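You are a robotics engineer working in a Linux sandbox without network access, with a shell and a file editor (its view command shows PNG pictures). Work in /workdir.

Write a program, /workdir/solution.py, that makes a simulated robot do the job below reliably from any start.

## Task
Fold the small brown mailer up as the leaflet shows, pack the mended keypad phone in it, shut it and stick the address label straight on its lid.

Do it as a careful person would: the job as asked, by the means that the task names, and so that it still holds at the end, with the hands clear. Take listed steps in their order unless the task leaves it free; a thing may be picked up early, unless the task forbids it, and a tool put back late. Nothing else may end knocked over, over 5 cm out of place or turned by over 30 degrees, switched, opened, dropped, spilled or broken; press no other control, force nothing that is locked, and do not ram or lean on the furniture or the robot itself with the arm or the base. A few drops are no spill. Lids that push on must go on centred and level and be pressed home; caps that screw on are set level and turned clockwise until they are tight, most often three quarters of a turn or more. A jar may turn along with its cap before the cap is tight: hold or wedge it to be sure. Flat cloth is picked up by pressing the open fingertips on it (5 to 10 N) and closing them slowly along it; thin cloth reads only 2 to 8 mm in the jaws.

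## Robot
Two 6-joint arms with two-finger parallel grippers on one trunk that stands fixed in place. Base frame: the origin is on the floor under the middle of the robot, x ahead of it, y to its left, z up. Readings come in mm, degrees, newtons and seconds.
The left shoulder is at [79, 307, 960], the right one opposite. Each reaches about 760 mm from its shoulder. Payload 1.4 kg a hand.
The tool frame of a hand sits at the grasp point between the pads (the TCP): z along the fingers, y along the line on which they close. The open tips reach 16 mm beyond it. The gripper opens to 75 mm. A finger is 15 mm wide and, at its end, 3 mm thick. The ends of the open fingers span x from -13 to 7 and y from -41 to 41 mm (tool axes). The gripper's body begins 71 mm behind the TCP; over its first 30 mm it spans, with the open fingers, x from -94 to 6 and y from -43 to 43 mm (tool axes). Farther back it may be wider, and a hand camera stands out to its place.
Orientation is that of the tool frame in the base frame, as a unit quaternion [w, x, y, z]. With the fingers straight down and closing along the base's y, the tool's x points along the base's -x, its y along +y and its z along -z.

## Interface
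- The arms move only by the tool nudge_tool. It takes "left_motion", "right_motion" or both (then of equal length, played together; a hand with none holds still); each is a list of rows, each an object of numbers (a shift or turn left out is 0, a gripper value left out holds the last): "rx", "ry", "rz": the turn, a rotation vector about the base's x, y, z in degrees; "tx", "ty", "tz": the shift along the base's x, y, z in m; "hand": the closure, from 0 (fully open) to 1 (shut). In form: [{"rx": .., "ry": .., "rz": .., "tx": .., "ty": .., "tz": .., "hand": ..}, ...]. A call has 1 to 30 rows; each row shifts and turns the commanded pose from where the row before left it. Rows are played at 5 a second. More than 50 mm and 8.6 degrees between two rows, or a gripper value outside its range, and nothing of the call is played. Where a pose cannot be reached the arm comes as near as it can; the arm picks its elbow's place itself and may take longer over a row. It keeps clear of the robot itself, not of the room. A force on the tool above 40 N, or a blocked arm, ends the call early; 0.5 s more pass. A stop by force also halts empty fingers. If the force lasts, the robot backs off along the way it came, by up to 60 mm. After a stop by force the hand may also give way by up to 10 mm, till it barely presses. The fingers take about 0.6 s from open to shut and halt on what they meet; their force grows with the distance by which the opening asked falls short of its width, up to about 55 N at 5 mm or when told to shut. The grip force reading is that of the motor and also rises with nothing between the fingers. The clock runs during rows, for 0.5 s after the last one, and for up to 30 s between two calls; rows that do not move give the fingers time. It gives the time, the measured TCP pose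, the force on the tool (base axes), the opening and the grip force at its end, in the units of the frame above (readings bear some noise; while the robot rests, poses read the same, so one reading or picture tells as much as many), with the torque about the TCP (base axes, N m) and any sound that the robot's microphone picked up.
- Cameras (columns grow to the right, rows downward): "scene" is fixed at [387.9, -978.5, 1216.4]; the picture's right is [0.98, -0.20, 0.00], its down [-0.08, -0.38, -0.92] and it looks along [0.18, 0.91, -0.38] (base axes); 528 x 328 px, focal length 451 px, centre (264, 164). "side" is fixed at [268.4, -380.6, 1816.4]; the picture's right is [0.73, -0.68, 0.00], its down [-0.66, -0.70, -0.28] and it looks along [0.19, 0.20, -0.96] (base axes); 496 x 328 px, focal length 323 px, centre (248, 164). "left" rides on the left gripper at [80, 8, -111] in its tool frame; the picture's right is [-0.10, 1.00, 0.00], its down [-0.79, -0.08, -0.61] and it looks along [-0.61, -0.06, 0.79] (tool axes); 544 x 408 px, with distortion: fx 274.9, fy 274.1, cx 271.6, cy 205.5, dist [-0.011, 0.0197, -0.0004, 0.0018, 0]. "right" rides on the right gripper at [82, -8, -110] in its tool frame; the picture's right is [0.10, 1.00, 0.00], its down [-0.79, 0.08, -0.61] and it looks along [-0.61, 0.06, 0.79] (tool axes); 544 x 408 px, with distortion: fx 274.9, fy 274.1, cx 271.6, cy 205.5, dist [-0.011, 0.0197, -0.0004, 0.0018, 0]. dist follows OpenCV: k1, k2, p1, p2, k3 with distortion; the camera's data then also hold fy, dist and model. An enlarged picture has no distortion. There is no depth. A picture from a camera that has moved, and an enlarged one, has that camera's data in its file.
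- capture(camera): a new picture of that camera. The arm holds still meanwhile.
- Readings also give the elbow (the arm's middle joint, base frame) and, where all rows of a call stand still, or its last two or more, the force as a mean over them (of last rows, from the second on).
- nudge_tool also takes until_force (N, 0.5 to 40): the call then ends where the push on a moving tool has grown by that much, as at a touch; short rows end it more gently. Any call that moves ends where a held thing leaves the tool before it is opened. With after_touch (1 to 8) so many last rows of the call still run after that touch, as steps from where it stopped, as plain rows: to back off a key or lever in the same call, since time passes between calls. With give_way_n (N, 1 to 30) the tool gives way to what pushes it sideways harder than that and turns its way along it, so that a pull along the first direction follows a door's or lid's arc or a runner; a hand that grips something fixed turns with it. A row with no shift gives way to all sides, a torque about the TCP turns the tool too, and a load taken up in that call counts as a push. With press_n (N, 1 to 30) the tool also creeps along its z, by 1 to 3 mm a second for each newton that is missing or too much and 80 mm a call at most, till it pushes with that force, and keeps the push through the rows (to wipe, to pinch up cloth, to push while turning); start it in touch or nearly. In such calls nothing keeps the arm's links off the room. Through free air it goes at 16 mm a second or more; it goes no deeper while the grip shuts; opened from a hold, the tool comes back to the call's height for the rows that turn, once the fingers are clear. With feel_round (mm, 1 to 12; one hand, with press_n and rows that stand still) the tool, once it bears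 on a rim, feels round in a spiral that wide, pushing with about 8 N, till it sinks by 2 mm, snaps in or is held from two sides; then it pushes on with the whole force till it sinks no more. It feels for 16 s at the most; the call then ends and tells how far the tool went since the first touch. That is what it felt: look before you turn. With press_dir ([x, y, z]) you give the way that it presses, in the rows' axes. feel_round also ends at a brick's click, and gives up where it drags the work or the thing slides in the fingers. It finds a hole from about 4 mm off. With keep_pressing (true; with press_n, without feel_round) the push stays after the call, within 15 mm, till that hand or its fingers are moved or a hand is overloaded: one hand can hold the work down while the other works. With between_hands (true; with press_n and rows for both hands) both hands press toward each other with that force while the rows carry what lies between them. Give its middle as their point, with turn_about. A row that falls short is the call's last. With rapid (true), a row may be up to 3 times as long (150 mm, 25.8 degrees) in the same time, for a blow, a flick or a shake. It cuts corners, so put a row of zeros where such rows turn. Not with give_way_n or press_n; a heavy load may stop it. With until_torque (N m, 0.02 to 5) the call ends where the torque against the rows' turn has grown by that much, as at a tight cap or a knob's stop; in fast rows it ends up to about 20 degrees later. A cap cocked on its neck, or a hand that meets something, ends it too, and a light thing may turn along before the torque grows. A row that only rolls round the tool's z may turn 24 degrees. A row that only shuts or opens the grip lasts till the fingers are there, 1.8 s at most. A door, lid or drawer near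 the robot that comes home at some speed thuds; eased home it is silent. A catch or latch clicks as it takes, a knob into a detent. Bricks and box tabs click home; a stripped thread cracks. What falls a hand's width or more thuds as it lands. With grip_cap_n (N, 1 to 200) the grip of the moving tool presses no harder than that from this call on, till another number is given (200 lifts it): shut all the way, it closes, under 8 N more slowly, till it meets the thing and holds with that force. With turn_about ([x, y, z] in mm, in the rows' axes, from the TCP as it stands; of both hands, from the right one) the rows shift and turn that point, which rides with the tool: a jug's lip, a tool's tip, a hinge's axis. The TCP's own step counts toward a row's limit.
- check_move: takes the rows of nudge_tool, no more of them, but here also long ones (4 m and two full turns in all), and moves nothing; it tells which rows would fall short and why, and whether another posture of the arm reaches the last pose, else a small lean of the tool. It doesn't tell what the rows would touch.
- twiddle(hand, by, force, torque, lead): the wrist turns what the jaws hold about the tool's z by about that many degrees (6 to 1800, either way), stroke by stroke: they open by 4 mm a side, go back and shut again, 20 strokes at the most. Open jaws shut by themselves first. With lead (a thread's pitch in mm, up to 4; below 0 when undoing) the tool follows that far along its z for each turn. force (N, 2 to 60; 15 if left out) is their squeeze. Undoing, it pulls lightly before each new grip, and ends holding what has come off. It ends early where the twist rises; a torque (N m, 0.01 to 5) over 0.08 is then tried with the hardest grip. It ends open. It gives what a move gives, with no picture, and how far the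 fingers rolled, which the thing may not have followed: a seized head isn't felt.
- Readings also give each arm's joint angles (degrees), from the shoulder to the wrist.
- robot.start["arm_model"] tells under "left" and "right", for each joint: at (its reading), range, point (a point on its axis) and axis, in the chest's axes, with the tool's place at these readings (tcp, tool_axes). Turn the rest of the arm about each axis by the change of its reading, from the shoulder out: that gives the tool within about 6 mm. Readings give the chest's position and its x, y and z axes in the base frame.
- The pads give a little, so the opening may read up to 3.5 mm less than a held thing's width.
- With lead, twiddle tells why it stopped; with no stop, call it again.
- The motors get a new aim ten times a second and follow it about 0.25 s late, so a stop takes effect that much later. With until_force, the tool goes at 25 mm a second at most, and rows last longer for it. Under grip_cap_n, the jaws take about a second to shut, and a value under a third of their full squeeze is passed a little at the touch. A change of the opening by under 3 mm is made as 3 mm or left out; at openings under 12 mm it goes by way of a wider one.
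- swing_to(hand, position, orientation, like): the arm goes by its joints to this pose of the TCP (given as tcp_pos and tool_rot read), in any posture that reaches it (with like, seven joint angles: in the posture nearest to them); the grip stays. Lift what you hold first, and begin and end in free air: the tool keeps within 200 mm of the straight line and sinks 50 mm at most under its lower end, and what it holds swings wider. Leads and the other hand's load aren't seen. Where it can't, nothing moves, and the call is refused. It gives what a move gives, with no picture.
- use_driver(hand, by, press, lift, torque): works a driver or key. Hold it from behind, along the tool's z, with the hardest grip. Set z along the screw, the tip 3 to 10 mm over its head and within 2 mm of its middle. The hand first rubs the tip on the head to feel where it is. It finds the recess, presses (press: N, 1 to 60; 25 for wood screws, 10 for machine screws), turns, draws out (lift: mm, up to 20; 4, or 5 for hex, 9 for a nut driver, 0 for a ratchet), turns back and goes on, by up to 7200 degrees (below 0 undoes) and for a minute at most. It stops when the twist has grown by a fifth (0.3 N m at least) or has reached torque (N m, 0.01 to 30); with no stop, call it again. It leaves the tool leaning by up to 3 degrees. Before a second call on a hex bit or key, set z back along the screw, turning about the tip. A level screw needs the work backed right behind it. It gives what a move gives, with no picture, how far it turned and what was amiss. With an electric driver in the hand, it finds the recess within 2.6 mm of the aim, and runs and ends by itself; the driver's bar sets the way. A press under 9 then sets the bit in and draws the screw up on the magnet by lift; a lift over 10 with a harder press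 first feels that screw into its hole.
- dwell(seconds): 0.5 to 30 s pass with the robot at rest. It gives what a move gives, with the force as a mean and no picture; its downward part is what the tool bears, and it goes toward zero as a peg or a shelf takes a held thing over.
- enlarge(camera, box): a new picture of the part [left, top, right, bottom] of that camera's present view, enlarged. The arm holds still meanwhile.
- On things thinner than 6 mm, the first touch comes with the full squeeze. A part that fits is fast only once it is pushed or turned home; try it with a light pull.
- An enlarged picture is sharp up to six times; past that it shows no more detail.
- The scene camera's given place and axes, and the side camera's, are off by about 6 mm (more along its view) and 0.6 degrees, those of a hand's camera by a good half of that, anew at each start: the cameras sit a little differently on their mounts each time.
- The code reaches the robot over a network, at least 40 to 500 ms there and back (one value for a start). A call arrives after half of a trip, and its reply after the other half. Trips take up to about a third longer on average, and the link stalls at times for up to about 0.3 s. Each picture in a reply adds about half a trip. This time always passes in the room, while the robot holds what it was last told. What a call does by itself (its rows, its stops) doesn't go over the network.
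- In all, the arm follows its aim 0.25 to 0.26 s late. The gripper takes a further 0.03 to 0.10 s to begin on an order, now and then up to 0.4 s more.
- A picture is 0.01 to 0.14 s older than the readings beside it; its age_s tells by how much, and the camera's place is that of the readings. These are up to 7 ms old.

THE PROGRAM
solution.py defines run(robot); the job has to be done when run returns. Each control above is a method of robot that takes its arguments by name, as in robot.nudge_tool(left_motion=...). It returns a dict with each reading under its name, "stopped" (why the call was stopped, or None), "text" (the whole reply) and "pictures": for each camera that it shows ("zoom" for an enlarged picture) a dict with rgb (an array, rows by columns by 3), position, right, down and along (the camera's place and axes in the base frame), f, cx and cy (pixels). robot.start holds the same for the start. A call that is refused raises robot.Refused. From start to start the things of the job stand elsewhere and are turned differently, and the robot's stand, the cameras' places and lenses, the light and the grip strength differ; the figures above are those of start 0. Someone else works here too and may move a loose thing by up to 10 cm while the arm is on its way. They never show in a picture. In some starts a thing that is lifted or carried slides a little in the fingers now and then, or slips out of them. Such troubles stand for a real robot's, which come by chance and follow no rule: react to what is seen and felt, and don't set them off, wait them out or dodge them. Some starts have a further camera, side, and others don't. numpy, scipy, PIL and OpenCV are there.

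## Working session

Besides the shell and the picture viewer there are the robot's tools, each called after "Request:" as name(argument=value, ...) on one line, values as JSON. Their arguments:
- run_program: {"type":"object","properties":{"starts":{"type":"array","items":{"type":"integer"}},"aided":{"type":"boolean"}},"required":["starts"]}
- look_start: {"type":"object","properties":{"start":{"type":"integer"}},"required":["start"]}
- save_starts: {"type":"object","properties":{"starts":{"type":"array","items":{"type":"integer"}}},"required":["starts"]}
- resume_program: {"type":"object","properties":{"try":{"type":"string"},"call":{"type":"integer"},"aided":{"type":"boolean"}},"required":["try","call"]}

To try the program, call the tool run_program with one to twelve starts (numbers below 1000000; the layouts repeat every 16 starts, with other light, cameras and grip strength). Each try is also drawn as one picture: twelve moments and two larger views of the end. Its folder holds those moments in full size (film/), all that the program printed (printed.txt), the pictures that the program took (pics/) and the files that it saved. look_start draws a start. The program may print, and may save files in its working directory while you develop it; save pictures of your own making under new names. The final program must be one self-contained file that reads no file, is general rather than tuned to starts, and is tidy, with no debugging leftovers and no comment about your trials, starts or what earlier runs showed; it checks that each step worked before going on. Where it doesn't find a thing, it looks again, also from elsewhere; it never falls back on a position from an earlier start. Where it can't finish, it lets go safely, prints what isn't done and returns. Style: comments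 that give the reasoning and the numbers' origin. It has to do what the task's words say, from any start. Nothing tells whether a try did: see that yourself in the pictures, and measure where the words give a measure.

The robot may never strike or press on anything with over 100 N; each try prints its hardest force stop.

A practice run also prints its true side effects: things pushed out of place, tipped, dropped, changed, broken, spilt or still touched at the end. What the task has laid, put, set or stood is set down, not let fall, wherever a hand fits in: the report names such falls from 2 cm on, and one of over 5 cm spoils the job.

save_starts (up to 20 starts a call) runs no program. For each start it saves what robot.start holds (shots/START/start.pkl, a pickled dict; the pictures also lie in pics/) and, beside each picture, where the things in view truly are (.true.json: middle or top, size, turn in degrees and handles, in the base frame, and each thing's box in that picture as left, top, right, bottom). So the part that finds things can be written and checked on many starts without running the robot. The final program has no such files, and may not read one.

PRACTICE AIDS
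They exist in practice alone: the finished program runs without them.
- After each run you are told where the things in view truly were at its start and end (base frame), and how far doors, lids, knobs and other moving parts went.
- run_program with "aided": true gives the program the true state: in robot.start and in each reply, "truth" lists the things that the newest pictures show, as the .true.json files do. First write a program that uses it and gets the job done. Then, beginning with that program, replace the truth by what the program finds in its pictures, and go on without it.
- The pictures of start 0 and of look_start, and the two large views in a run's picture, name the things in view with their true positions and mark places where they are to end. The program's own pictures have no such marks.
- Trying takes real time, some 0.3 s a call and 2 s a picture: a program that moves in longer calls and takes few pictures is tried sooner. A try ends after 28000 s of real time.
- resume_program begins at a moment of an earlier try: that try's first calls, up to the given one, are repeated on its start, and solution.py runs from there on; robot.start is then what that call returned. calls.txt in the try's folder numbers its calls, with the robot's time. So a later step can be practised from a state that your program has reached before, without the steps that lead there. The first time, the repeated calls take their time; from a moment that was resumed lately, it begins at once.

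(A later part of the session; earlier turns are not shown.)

View /workdir/view/all_scene.png

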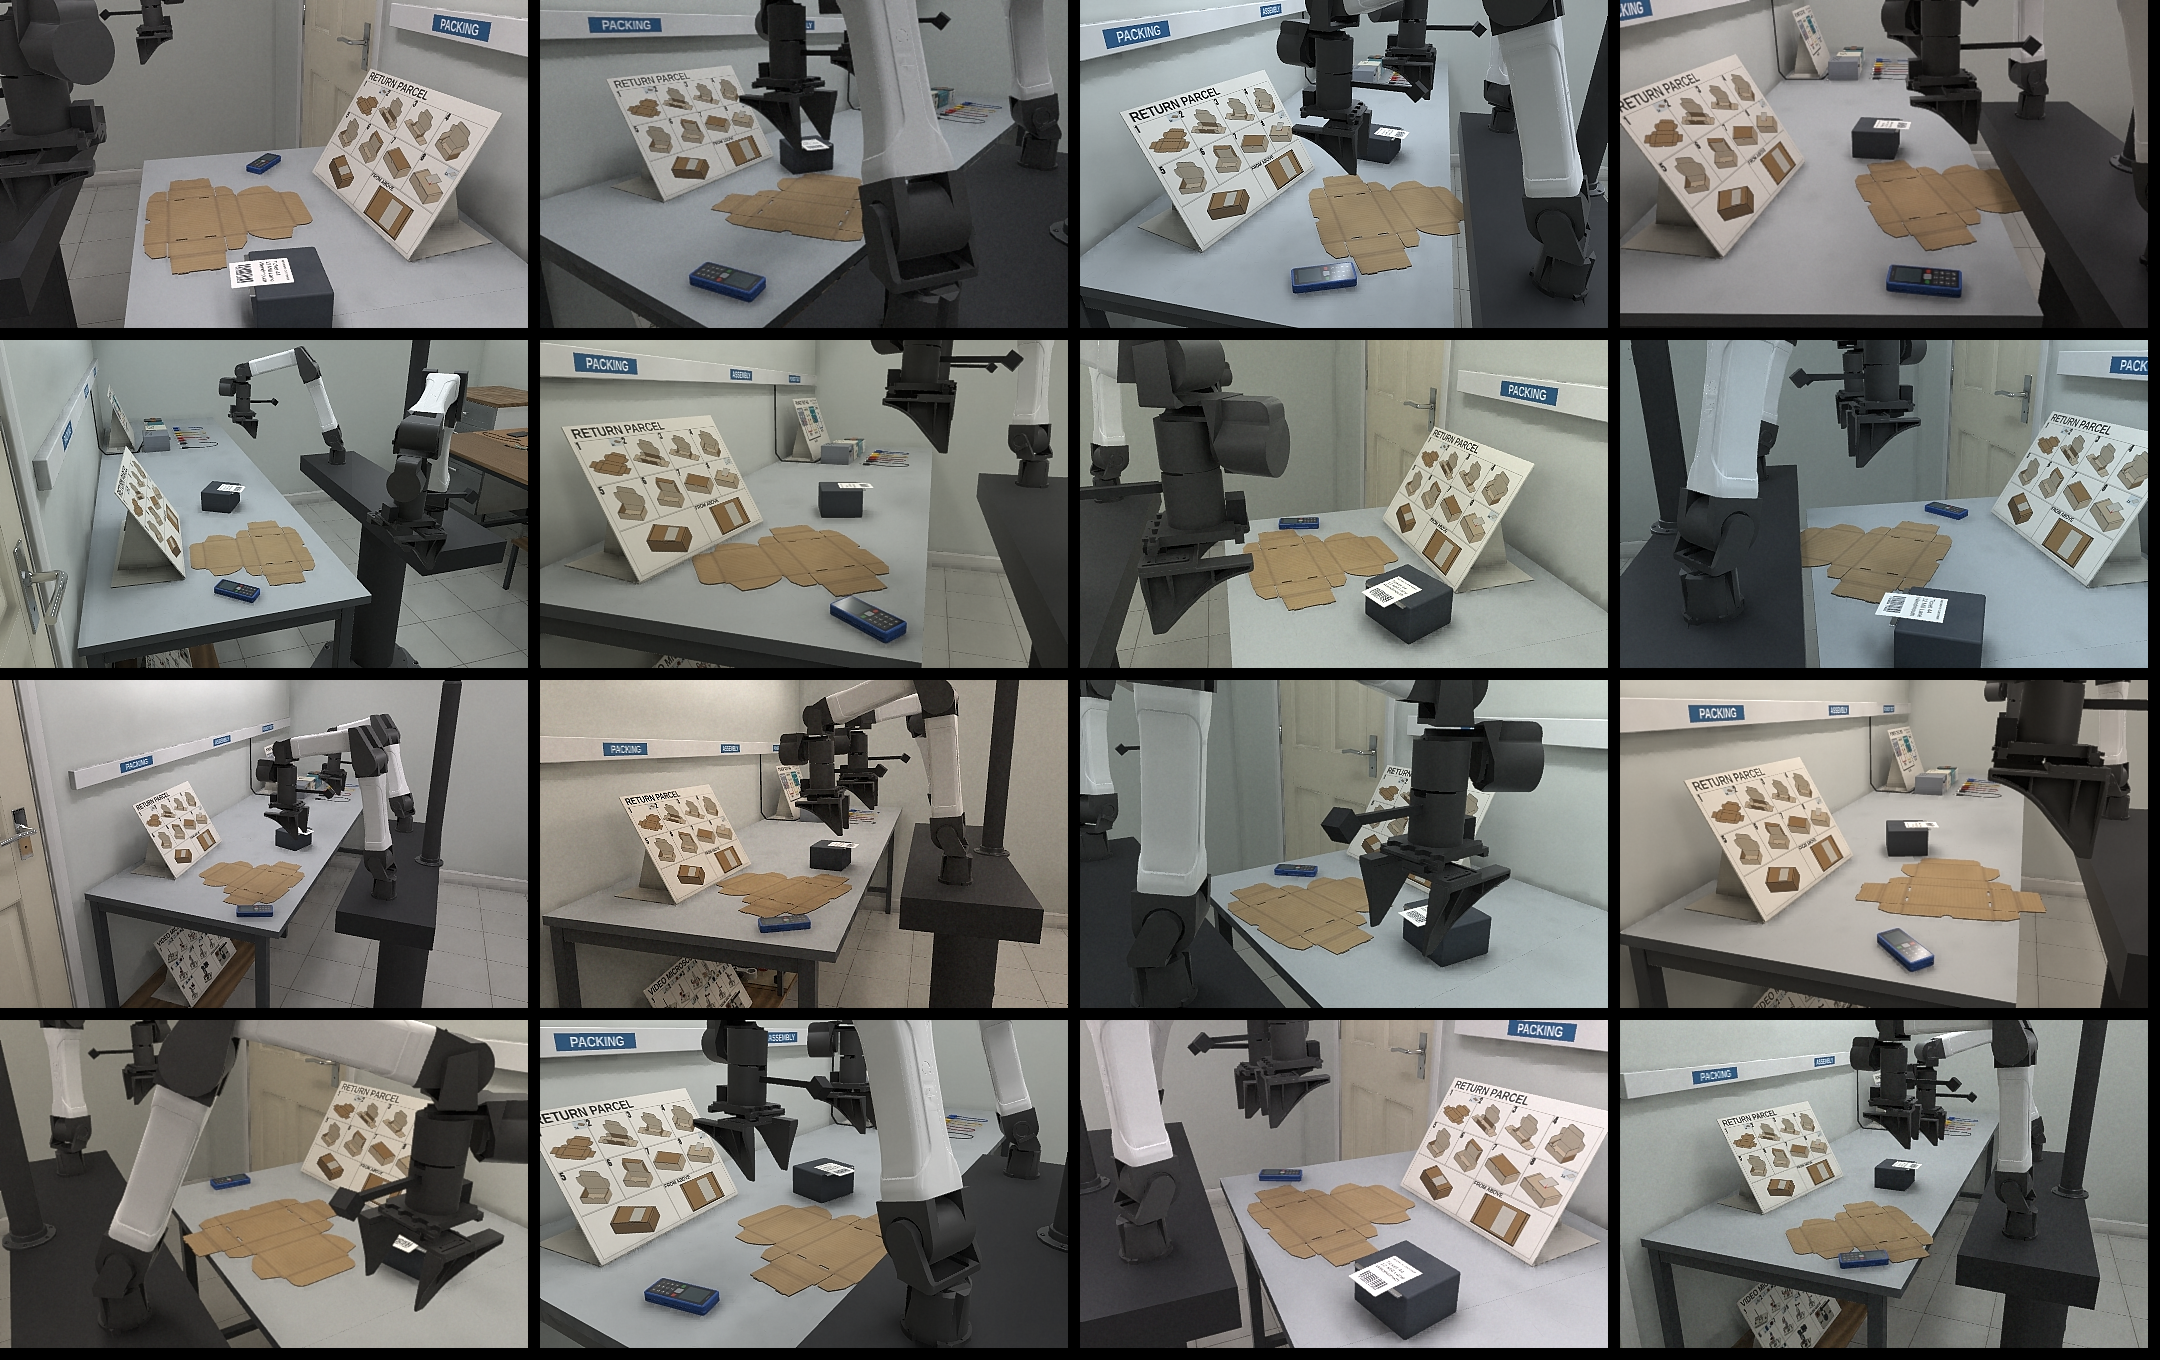

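View /workdir/view/all_side.png

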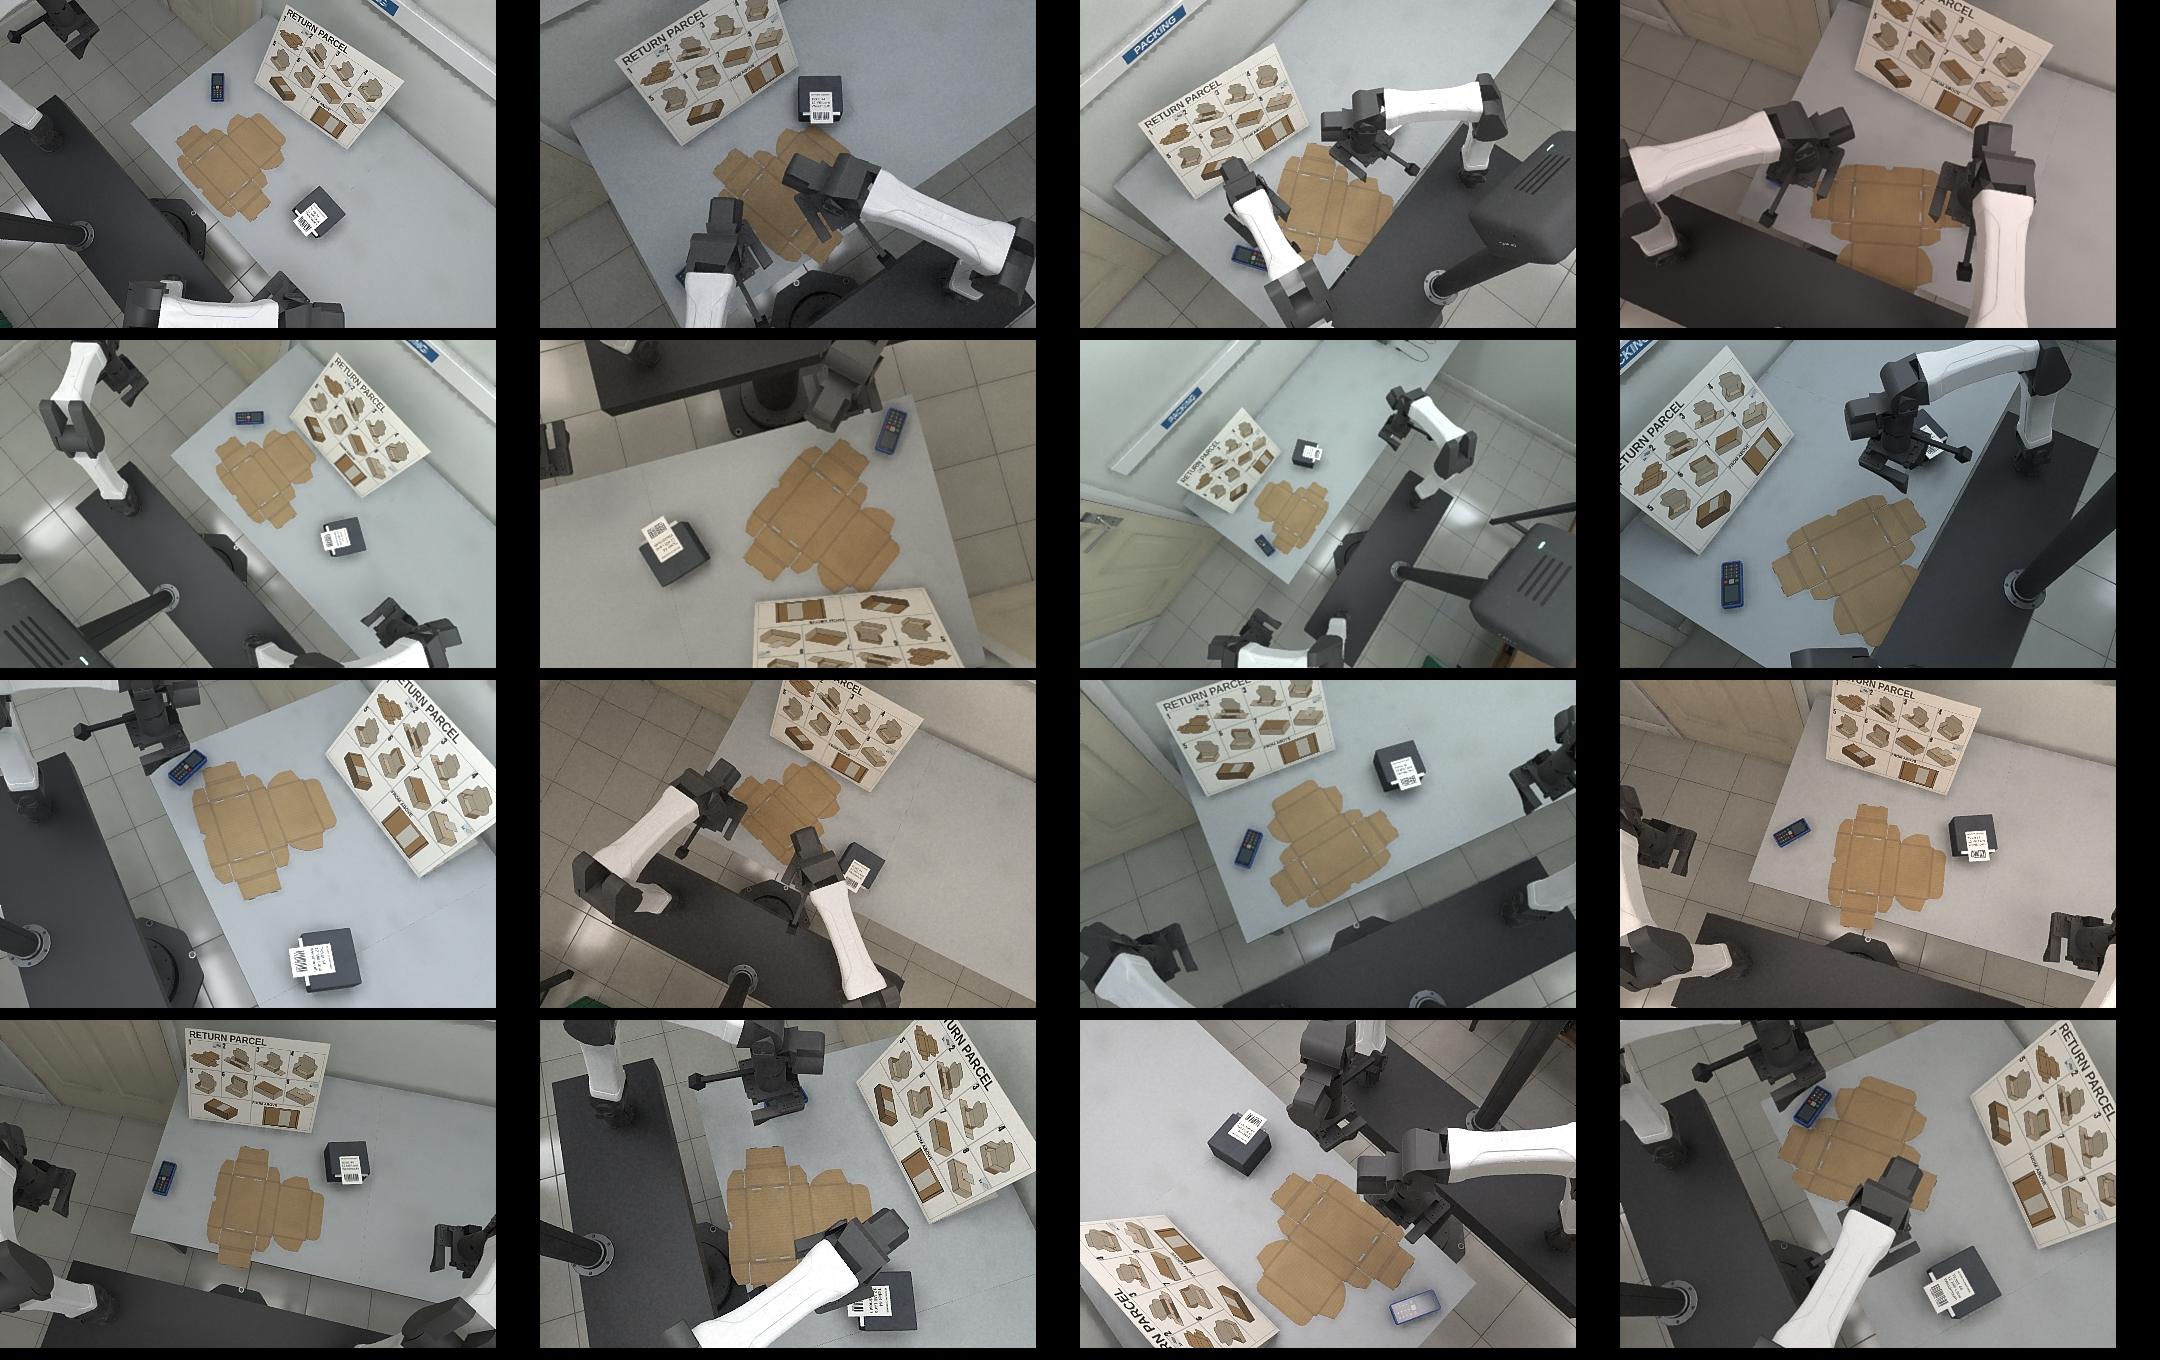

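```bash
cd /workdir; cat > solution.py <<'E'
import numpy as np, json
from PIL import Image
def run(robot):
    for th in robot.start.get('truth',[]) if isinstance(robot.start.get('truth'),list) else [robot.start.get('truth')]:
        print(th)
    def z(cam,box,name):
        r=robot.enlarge(camera=cam,box=box)
        p=r['pictures']['zoom']
        print(name,p['rgb'].shape,{k:v for k,v in p.items() if k!='rgb'}, r['t'])
        Image.fromarray(p['rgb']).save(name+'.png')
        return r
    r=z('scene',[20,70,230,250],'leaf_all')
    print(r['text'])
    z('scene',[40,90,130,160],'leaf_a')
    z('scene',[115,80,205,150],'leaf_b')
    z('scene',[55,135,145,195],'leaf_c')
    z('scene',[130,115,220,175],'leaf_d')
    z('scene',[90,155,230,235],'leaf_e')
    r=z('side',[195,85,375,265],'blank')
    print(r.get('truth'))
    z('side',[200,90,300,190],'blank1')
    z('side',[280,90,380,190],'blank2')
    z('side',[200,170,300,270],'blank3')
    z('side',[280,170,380,270],'blank4')
    z('side',[90,165,180,255],'feeder')
    z('scene',[265,125,345,185],'feeder2')
E
```

```text
(no output)
```

Request:
run_program(starts=[5], aided=true)

```text
start 5: the program crashed; ended at 0 s after 1 calls; force stops 0; side effects: none; picture: runs/002_start5/film.png
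truly, at the start (base frame, mm): small brown mailer middle [496.0, -34.0, 741.0], turned -54.0 degrees; mended keypad phone middle [360.0, 221.0, 748.0], turned 146.0 degrees; small brown mailer inside top [500.0, -32.0, 743.0], turned -54.0 degrees; address label middle [480.0, -381.0, 815.0], turned -72.0 degrees; small brown mailer left front ear middle [368.0, 12.0, 741.0], turned to -0.0 degrees (shut 90.0, open 0.0); small brown mailer left inner wall middle [395.0, 104.0, 741.0], turned to 0.0 degrees (shut 90.0, open 0.0); small brown mailer left wall top middle [411.0, 83.0, 741.0], turned to 0.0 degrees (shut 90.0, open 0.0); small brown mailer left outer wall middle [427.0, 61.0, 741.0], turned to 0.0 degrees (shut 90.0, open 0.0); small brown mailer front wall middle [434.0, -80.0, 741.0], turned to 0.0 degrees (shut 90.0, open 0.0); small brown mailer left back ear middle [491.0, 103.0, 741.0], turned to 0.0 degrees (shut 90.0, open 0.0); label feeder middle [516.0, -370.0, 777.0], turned -72.0 degrees; small brown mailer back wall middle [559.0, 12.0, 741.0], turned to -0.0 degrees (shut 90.0, open 0.0); small brown mailer left lid wing middle [564.0, 138.0, 741.0], turned to 0.0 degrees (shut 90.0, open 0.0); small brown mailer right front ear middle [501.0, -171.0, 741.0], turned to -0.0 degrees (shut 90.0, open 0.0); small brown mailer lid middle [621.0, 57.0, 741.0], turned to -0.0 degrees (shut 90.0, open 0.0); small brown mailer right outer wall middle [566.0, -129.0, 741.0], turned to 0.0 degrees (shut 90.0, open 0.0)
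truly, at the end (base frame, mm): small brown mailer middle [496.0, -34.0, 741.0], turned -54.0 degrees; mended keypad phone middle [360.0, 221.0, 748.0], turned 146.0 degrees; small brown mailer inside top [500.0, -32.0, 743.0], turned -54.0 degrees; address label middle [480.0, -381.0, 815.0], turned -72.0 degrees; small brown mailer left front ear middle [368.0, 12.0, 741.0], turned to -0.0 degrees (shut 90.0, open 0.0); small brown mailer left inner wall middle [395.0, 104.0, 741.0], turned to 0.0 degrees (shut 90.0, open 0.0); small brown mailer left wall top middle [411.0, 83.0, 741.0], turned to 0.0 degrees (shut 90.0, open 0.0); small brown mailer left outer wall middle [427.0, 61.0, 741.0], turned to 0.0 degrees (shut 90.0, open 0.0); small brown mailer front wall middle [434.0, -80.0, 741.0], turned to 0.0 degrees (shut 90.0, open 0.0); small brown mailer left back ear middle [491.0, 103.0, 741.0], turned to 0.0 degrees (shut 90.0, open 0.0); label feeder middle [516.0, -370.0, 777.0], turned -72.0 degrees; small brown mailer back wall middle [559.0, 12.0, 741.0], turned to -0.0 degrees (shut 90.0, open 0.0); small brown mailer left lid wing middle [564.0, 138.0, 741.0], turned to 0.0 degrees (shut 90.0, open 0.0); small brown mailer right front ear middle [501.0, -171.0, 741.0], turned to -0.0 degrees (shut 90.0, open 0.0); small brown mailer lid middle [621.0, 57.0, 741.0], turned to -0.0 degrees (shut 90.0, open 0.0); small brown mailer right outer wall middle [566.0, -129.0, 741.0], turned to 0.0 degrees (shut 90.0, open 0.0)
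truly, parts that move: small brown mailer left front ear turns from 90 (shut) to 0 (open) degrees: -0 at the start, -0 to -0 on the way, -0 at the end; small brown mailer left inner wall turns from 90 (shut) to 0 (open) degrees: 0 at the start, 0 to 0 on the way, 0 at the end; small brown mailer left wall top turns from 90 (shut) to 0 (open) degrees: 0 at the start, 0 to 0 on the way, 0 at the end; small brown mailer left outer wall turns from 90 (shut) to 0 (open) degrees: 0 at the start, 0 to 0 on the way, 0 at the end; small brown mailer front wall turns from 90 (shut) to 0 (open) degrees: 0 at the start, 0 to 0 on the way, 0 at the end; small brown mailer left back ear turns from 90 (shut) to 0 (open) degrees: 0 at the start, 0 to 0 on the way, 0 at the end; small brown mailer back wall turns from 90 (shut) to 0 (open) degrees: -0 at the start, -0 to -0 on the way, -0 at the end; small brown mailer left lid wing turns from 90 (shut) to 0 (open) degrees: 0 at the start, 0 to 0 on the way, 0 at the end
ailer left wall top', 'centre': [411.0, 83.0, 741.0], 'moves': 'turns', 'axis': [0.81, 0.59, 0.0], 'pivot': [413.0, 80.0, 741.0], 'now': 0.0, 'shut_open': [90.0, 0.0]}
{'name': 'small brown mailer left outer wall', 'centre': [427.0, 61.0, 741.0], 'moves': 'turns', 'axis': [0.81, 0.59, 0.0], 'pivot': [441.0, 41.0, 741.0], 'now': 0.0, 'shut_open': [90.0, 0.0]}
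{'name': 'small brown mailer front wall', 'centre': [434.0, -80.0, 741.0], 'moves': 'turns', 'axis': [-0.59, 0.81, 0.0], 'pivot': [453.0, -66.0, 741.0], 'now': 0.0, 'shut_open': [90.0, 0.0]}
{'name': 'small brown mailer left back ear', 'centre': [491.0, 103.0, 741.0], 'handles': [[477.0, 115.0, 741.0]], 'moves': 'turns', 'axis': [0.81, 0.59, 0.0], 'pivot': [507.0, 85.0, 741.0], 'now': 0.0, 'shut_open': [90.0, 0.0]}
{'name': 'label feeder', 'centre': [516.0, -370.0, 777.0], 'size': [120.0, 118.0, 75.0], 'yaw': -72.0, 'tilt': 0, 'foot_top_z': [740.0, 815.0]}
{'name': 'small brown mailer back wall', 'centre': [559.0, 12.0, 741.0], 'moves': 'turns', 'axis': [0.59, -0.81, 0.0], 'pivot': [540.0, -2.0, 741.0], 'now': -0.0, 'shut_open': [90.0, 0.0]}
{'name': 'small brown mailer left lid wing', 'centre': [564.0, 138.0, 741.0], 'handles': [[565.0, 156.0, 741.0]], 'moves': 'turns', 'axis': [0.81, 0.59, 0.0], 'pivot': [571.0, 122.0, 741.0], 'now': 0.0, 'shut_open': [90.0, 0.0]}
{'name': 'small brown mailer right front ear', 'centre': [501.0, -171.0, 741.0], 'handles': [[516.0, -183.0, 741.0]], 'moves': 'turns', 'axis': [-0.81, -0.59, 0.0], 'pivot': [486.0, -153.0, 741.0], 'now': -0.0, 'shut_open': [90.0, 0.0]}
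{'name': 'small brown mailer lid', 'centre': [621.0, 57.0, 741.0], 'moves': 'turns', 'axis': [0.59, -0.81, 0.0], 'pivot': [579.0, 26.0, 741.0], 'now': -0.0, 'shut_open': [90.0, 0.0]}
{'name': 'small brown mailer right outer wall', 'centre': [566.0, -129.0, 741.0], 'moves': 'turns', 'axis': [-0.81, -0.59, 0.0], 'pivot': [552.0, -109.0, 741.0], 'now': 0.0, 'shut_open': [90.0, 0.0]}
Traceback (most recent call last):
  File "solution.py", line 12, in run
    r=z('scene',[20,70,230,250],'leaf_all')
  File "solution.py", line 9, in z
    print(name,p['rgb'].shape,{k:v for k,v in p.items() if k!='rgb'}, r['t'])
                                                                      ~^^^^^
KeyError: 't'
```

```bash
cd /workdir; sed -i "s/, r\['t'\])/, list(r.keys()))/" solution.py; ls -R runs
```

```text
runs:
002_start5

runs/002_start5:
calls.txt
film
film.png
pics
printed.txt
solution.py

runs/002_start5/film:
00_0s.png
01_0s.png
02_0s.png
03_0s.png
04_0s.png
05_0s.png
06_0s.png
07_0s.png
08_0s.png
09_0s.png
10_0s.png
11_0s.png

runs/002_start5/pics:
000_left.json
000_left.png
000_right.json
000_right.png
000_scene.json
000_scene.png
000_side.json
000_side.png
001_zoom.json
001_zoom.png
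```

Request:
run_program(starts=[5], aided=true)

```text
start 5: the program ran to its end; ended at 5 s after 13 calls; force stops 0; side effects: none; picture: runs/003_start5/film.png
truly, at the start (base frame, mm): small brown mailer middle [496.0, -34.0, 741.0], turned -54.0 degrees; mended keypad phone middle [360.0, 221.0, 748.0], turned 146.0 degrees; small brown mailer inside top [500.0, -32.0, 743.0], turned -54.0 degrees; address label middle [480.0, -381.0, 815.0], turned -72.0 degrees; small brown mailer left front ear middle [368.0, 12.0, 741.0], turned to -0.0 degrees (shut 90.0, open 0.0); small brown mailer left inner wall middle [395.0, 104.0, 741.0], turned to 0.0 degrees (shut 90.0, open 0.0); small brown mailer left wall top middle [411.0, 83.0, 741.0], turned to 0.0 degrees (shut 90.0, open 0.0); small brown mailer left outer wall middle [427.0, 61.0, 741.0], turned to 0.0 degrees (shut 90.0, open 0.0); small brown mailer front wall middle [434.0, -80.0, 741.0], turned to 0.0 degrees (shut 90.0, open 0.0); small brown mailer left back ear middle [491.0, 103.0, 741.0], turned to 0.0 degrees (shut 90.0, open 0.0); label feeder middle [516.0, -370.0, 777.0], turned -72.0 degrees; small brown mailer back wall middle [559.0, 12.0, 741.0], turned to -0.0 degrees (shut 90.0, open 0.0); small brown mailer left lid wing middle [564.0, 138.0, 741.0], turned to 0.0 degrees (shut 90.0, open 0.0); small brown mailer right front ear middle [501.0, -171.0, 741.0], turned to -0.0 degrees (shut 90.0, open 0.0); small brown mailer lid middle [621.0, 57.0, 741.0], turned to -0.0 degrees (shut 90.0, open 0.0); small brown mailer right outer wall middle [566.0, -129.0, 741.0], turned to 0.0 degrees (shut 90.0, open 0.0)
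truly, at the end (base frame, mm): small brown mailer middle [496.0, -34.0, 741.0], turned -54.0 degrees; mended keypad phone middle [360.0, 221.0, 748.0], turned 146.0 degrees; small brown mailer inside top [500.0, -32.0, 743.0], turned -54.0 degrees; address label middle [480.0, -381.0, 815.0], turned -72.0 degrees; small brown mailer left front ear middle [368.0, 12.0, 741.0], turned to -0.0 degrees (shut 90.0, open 0.0); small brown mailer left inner wall middle [395.0, 104.0, 741.0], turned to 0.0 degrees (shut 90.0, open 0.0); small brown mailer left wall top middle [411.0, 83.0, 741.0], turned to 0.0 degrees (shut 90.0, open 0.0); small brown mailer left outer wall middle [427.0, 61.0, 741.0], turned to 0.0 degrees (shut 90.0, open 0.0); small brown mailer front wall middle [434.0, -80.0, 741.0], turned to 0.0 degrees (shut 90.0, open 0.0); small brown mailer left back ear middle [491.0, 103.0, 741.0], turned to 0.0 degrees (shut 90.0, open 0.0); label feeder middle [516.0, -370.0, 777.0], turned -72.0 degrees; small brown mailer back wall middle [559.0, 12.0, 741.0], turned to -0.0 degrees (shut 90.0, open 0.0); small brown mailer left lid wing middle [564.0, 138.0, 741.0], turned to 0.0 degrees (shut 90.0, open 0.0); small brown mailer right front ear middle [501.0, -171.0, 741.0], turned to -0.0 degrees (shut 90.0, open 0.0); small brown mailer lid middle [621.0, 57.0, 741.0], turned to -0.0 degrees (shut 90.0, open 0.0); small brown mailer right outer wall middle [566.0, -129.0, 741.0], turned to 0.0 degrees (shut 90.0, open 0.0)
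truly, parts that move: small brown mailer left front ear turns from 90 (shut) to 0 (open) degrees: -0 at the start, -0 to -0 on the way, -0 at the end; small brown mailer left inner wall turns from 90 (shut) to 0 (open) degrees: 0 at the start, 0 to 0 on the way, 0 at the end; small brown mailer left wall top turns from 90 (shut) to 0 (open) degrees: 0 at the start, 0 to 0 on the way, 0 at the end; small brown mailer left outer wall turns from 90 (shut) to 0 (open) degrees: 0 at the start, 0 to 0 on the way, 0 at the end; small brown mailer front wall turns from 90 (shut) to 0 (open) degrees: 0 at the start, 0 to 0 on the way, 0 at the end; small brown mailer left back ear turns from 90 (shut) to 0 (open) degrees: 0 at the start, 0 to 0 on the way, 0 at the end; small brown mailer back wall turns from 90 (shut) to 0 (open) degrees: -0 at the start, -0 to -0 on the way, -0 at the end; small brown mailer left lid wing turns from 90 (shut) to 0 (open) degrees: 0 at the start, 0 to 0 on the way, 0 at the end
-153.0, 741.0], 'now': -0.0, 'shut_open': [90.0, 0.0]}, {'name': 'small brown mailer lid', 'centre': [621.0, 57.0, 741.0], 'moves': 'turns', 'axis': [0.59, -0.81, 0.0], 'pivot': [579.0, 26.0, 741.0], 'now': -0.0, 'shut_open': [90.0, 0.0]}, {'name': 'small brown mailer right outer wall', 'centre': [566.0, -129.0, 741.0], 'moves': 'turns', 'axis': [-0.81, -0.59, 0.0], 'pivot': [552.0, -109.0, 741.0], 'now': 0.0, 'shut_open': [90.0, 0.0]}]
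blank1 (328, 496, 3) {'position': array([ 519.6,  -90.8, 1854.9]), 'right': array([0.2513, 0.9679, 0.    ]), 'down': array([ 0.9667, -0.251 , -0.0491]), 'along': array([-0.0475,  0.0123, -0.9988]), 'f': 1458.7, 'cx': 241.4, 'cy': 242.7, 'age_s': 0.105} ['stopped', 'text', '3.28 times; it has an f, cx and cy of its own', 'truth', 'pictures']
blank2 (328, 496, 3) {'position': array([ 519.6,  -90.8, 1854.9]), 'right': array([0.2513, 0.9679, 0.    ]), 'down': array([ 0.9667, -0.251 , -0.0491]), 'along': array([-0.0475,  0.0123, -0.9988]), 'f': 1458.7, 'cx': -21.0, 'cy': 242.7, 'age_s': 0.101} ['stopped', 'text', '3.28 times; it has an f, cx and cy of its own', 'truth', 'pictures']
blank3 (328, 496, 3) {'position': array([ 519.6,  -90.8, 1854.9]), 'right': array([0.2513, 0.9679, 0.    ]), 'down': array([ 0.9667, -0.251 , -0.0491]), 'along': array([-0.0475,  0.0123, -0.9988]), 'f': 1458.7, 'cx': 241.4, 'cy': -19.7, 'age_s': 0.12} ['stopped', 'text', '3.28 times; it has an f, cx and cy of its own', 'truth', 'pictures']
blank4 (328, 496, 3) {'position': array([ 519.6,  -90.8, 1854.9]), 'right': array([0.2513, 0.9679, 0.    ]), 'down': array([ 0.9667, -0.251 , -0.0491]), 'along': array([-0.0475,  0.0123, -0.9988]), 'f': 1458.7, 'cx': -21.0, 'cy': -19.7, 'age_s': 0.112} ['stopped', 'text', '3.28 times; it has an f, cx and cy of its own', 'truth', 'pictures']
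feeder (328, 496, 3) {'position': array([ 519.6,  -90.8, 1854.9]), 'right': array([0.2513, 0.9679, 0.    ]), 'down': array([ 0.9667, -0.251 , -0.0491]), 'along': array([-0.0475,  0.0123, -0.9988]), 'f': 1620.8, 'cx': 659.8, 'cy': -3.6, 'age_s': 0.107} ['stopped', 'text', '3.64 times; it has an f, cx and cy of its own', 'truth', 'pictures']
feeder2 (328, 528, 3) {'position': array([ 290. ,  806.8, 1064.5]), 'right': array([-0.9644, -0.2646,  0.    ]), 'down': array([-0.0658,  0.2399, -0.9686]), 'along': array([ 0.2563, -0.934 , -0.2487]), 'f': 2463.2, 'cx': 39.9, 'cy': 213.2, 'age_s': 0.106} ['stopped', 'text', '5.47 times; it has an f, cx and cy of its own', 'truth', 'pictures']
```

```bash
cd /workdir; ls runs/003_start5 runs/003_start5/*/; cat > tools/mont.py <<'E'
import sys
from PIL import Image
def mont(files,out,cols=2,scale=1.0):
    ims=[Image.open(f).convert('RGB') for f in files]
    ims=[i.resize((int(i.width*scale),int(i.height*scale)),Image.LANCZOS) for i in ims]
    w=max(i.width for i in ims);h=max(i.height for i in ims)
    rows=(len(ims)+cols-1)//cols
    W=Image.new('RGB',(w*cols,h*rows))
    for k,i in enumerate(ims): W.paste(i,((k%cols)*w,(k//cols)*h))
    W.save(out)
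if __name__=='__main__':
    mont(sys.argv[4:],sys.argv[1],int(sys.argv[2]),float(sys.argv[3]))
E
D=runs/003_start5; F=$(dirname $(find $D -name leaf_a.png)); python3 tools/mont.py view/a.png 2 1.8 $F/leaf_a.png $F/leaf_b.png $F/leaf_c.png $F/leaf_d.png $F/leaf_e.png $F/leaf_all.png; python3 tools/mont.py view/b.png 2 1.8 $F/blank1.png $F/blank2.png $F/blank3.png $F/blank4.png $F/feeder.png $F/feeder2.png
```

```text
runs/003_start5:
blank.png
blank1.png
blank2.png
blank3.png
blank4.png
calls.txt
feeder.png
feeder2.png
film
film.png
leaf_a.png
leaf_all.png
leaf_b.png
leaf_c.png
leaf_d.png
leaf_e.png
pics
printed.txt
solution.py

runs/003_start5/film/:
00_0s.png
01_0s.png
02_0s.png
03_5s.png
04_5s.png
05_5s.png
06_5s.png
07_5s.png
08_5s.png
09_5s.png
10_5s.png
11_5s.png

runs/003_start5/pics/:
000_left.json
000_left.png
000_right.json
000_right.png
000_scene.json
000_scene.png
000_side.json
000_side.png
001_zoom.json
001_zoom.png
002_zoom.json
002_zoom.png
003_zoom.json
003_zoom.png
004_zoom.json
004_zoom.png
005_zoom.json
005_zoom.png
006_zoom.json
006_zoom.png
007_zoom.json
007_zoom.png
008_zoom.json
008_zoom.png
009_zoom.json
009_zoom.png
010_zoom.json
010_zoom.png
011_zoom.json
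011_zoom.png
012_zoom.json
012_zoom.png
013_zoom.json
013_zoom.png
```

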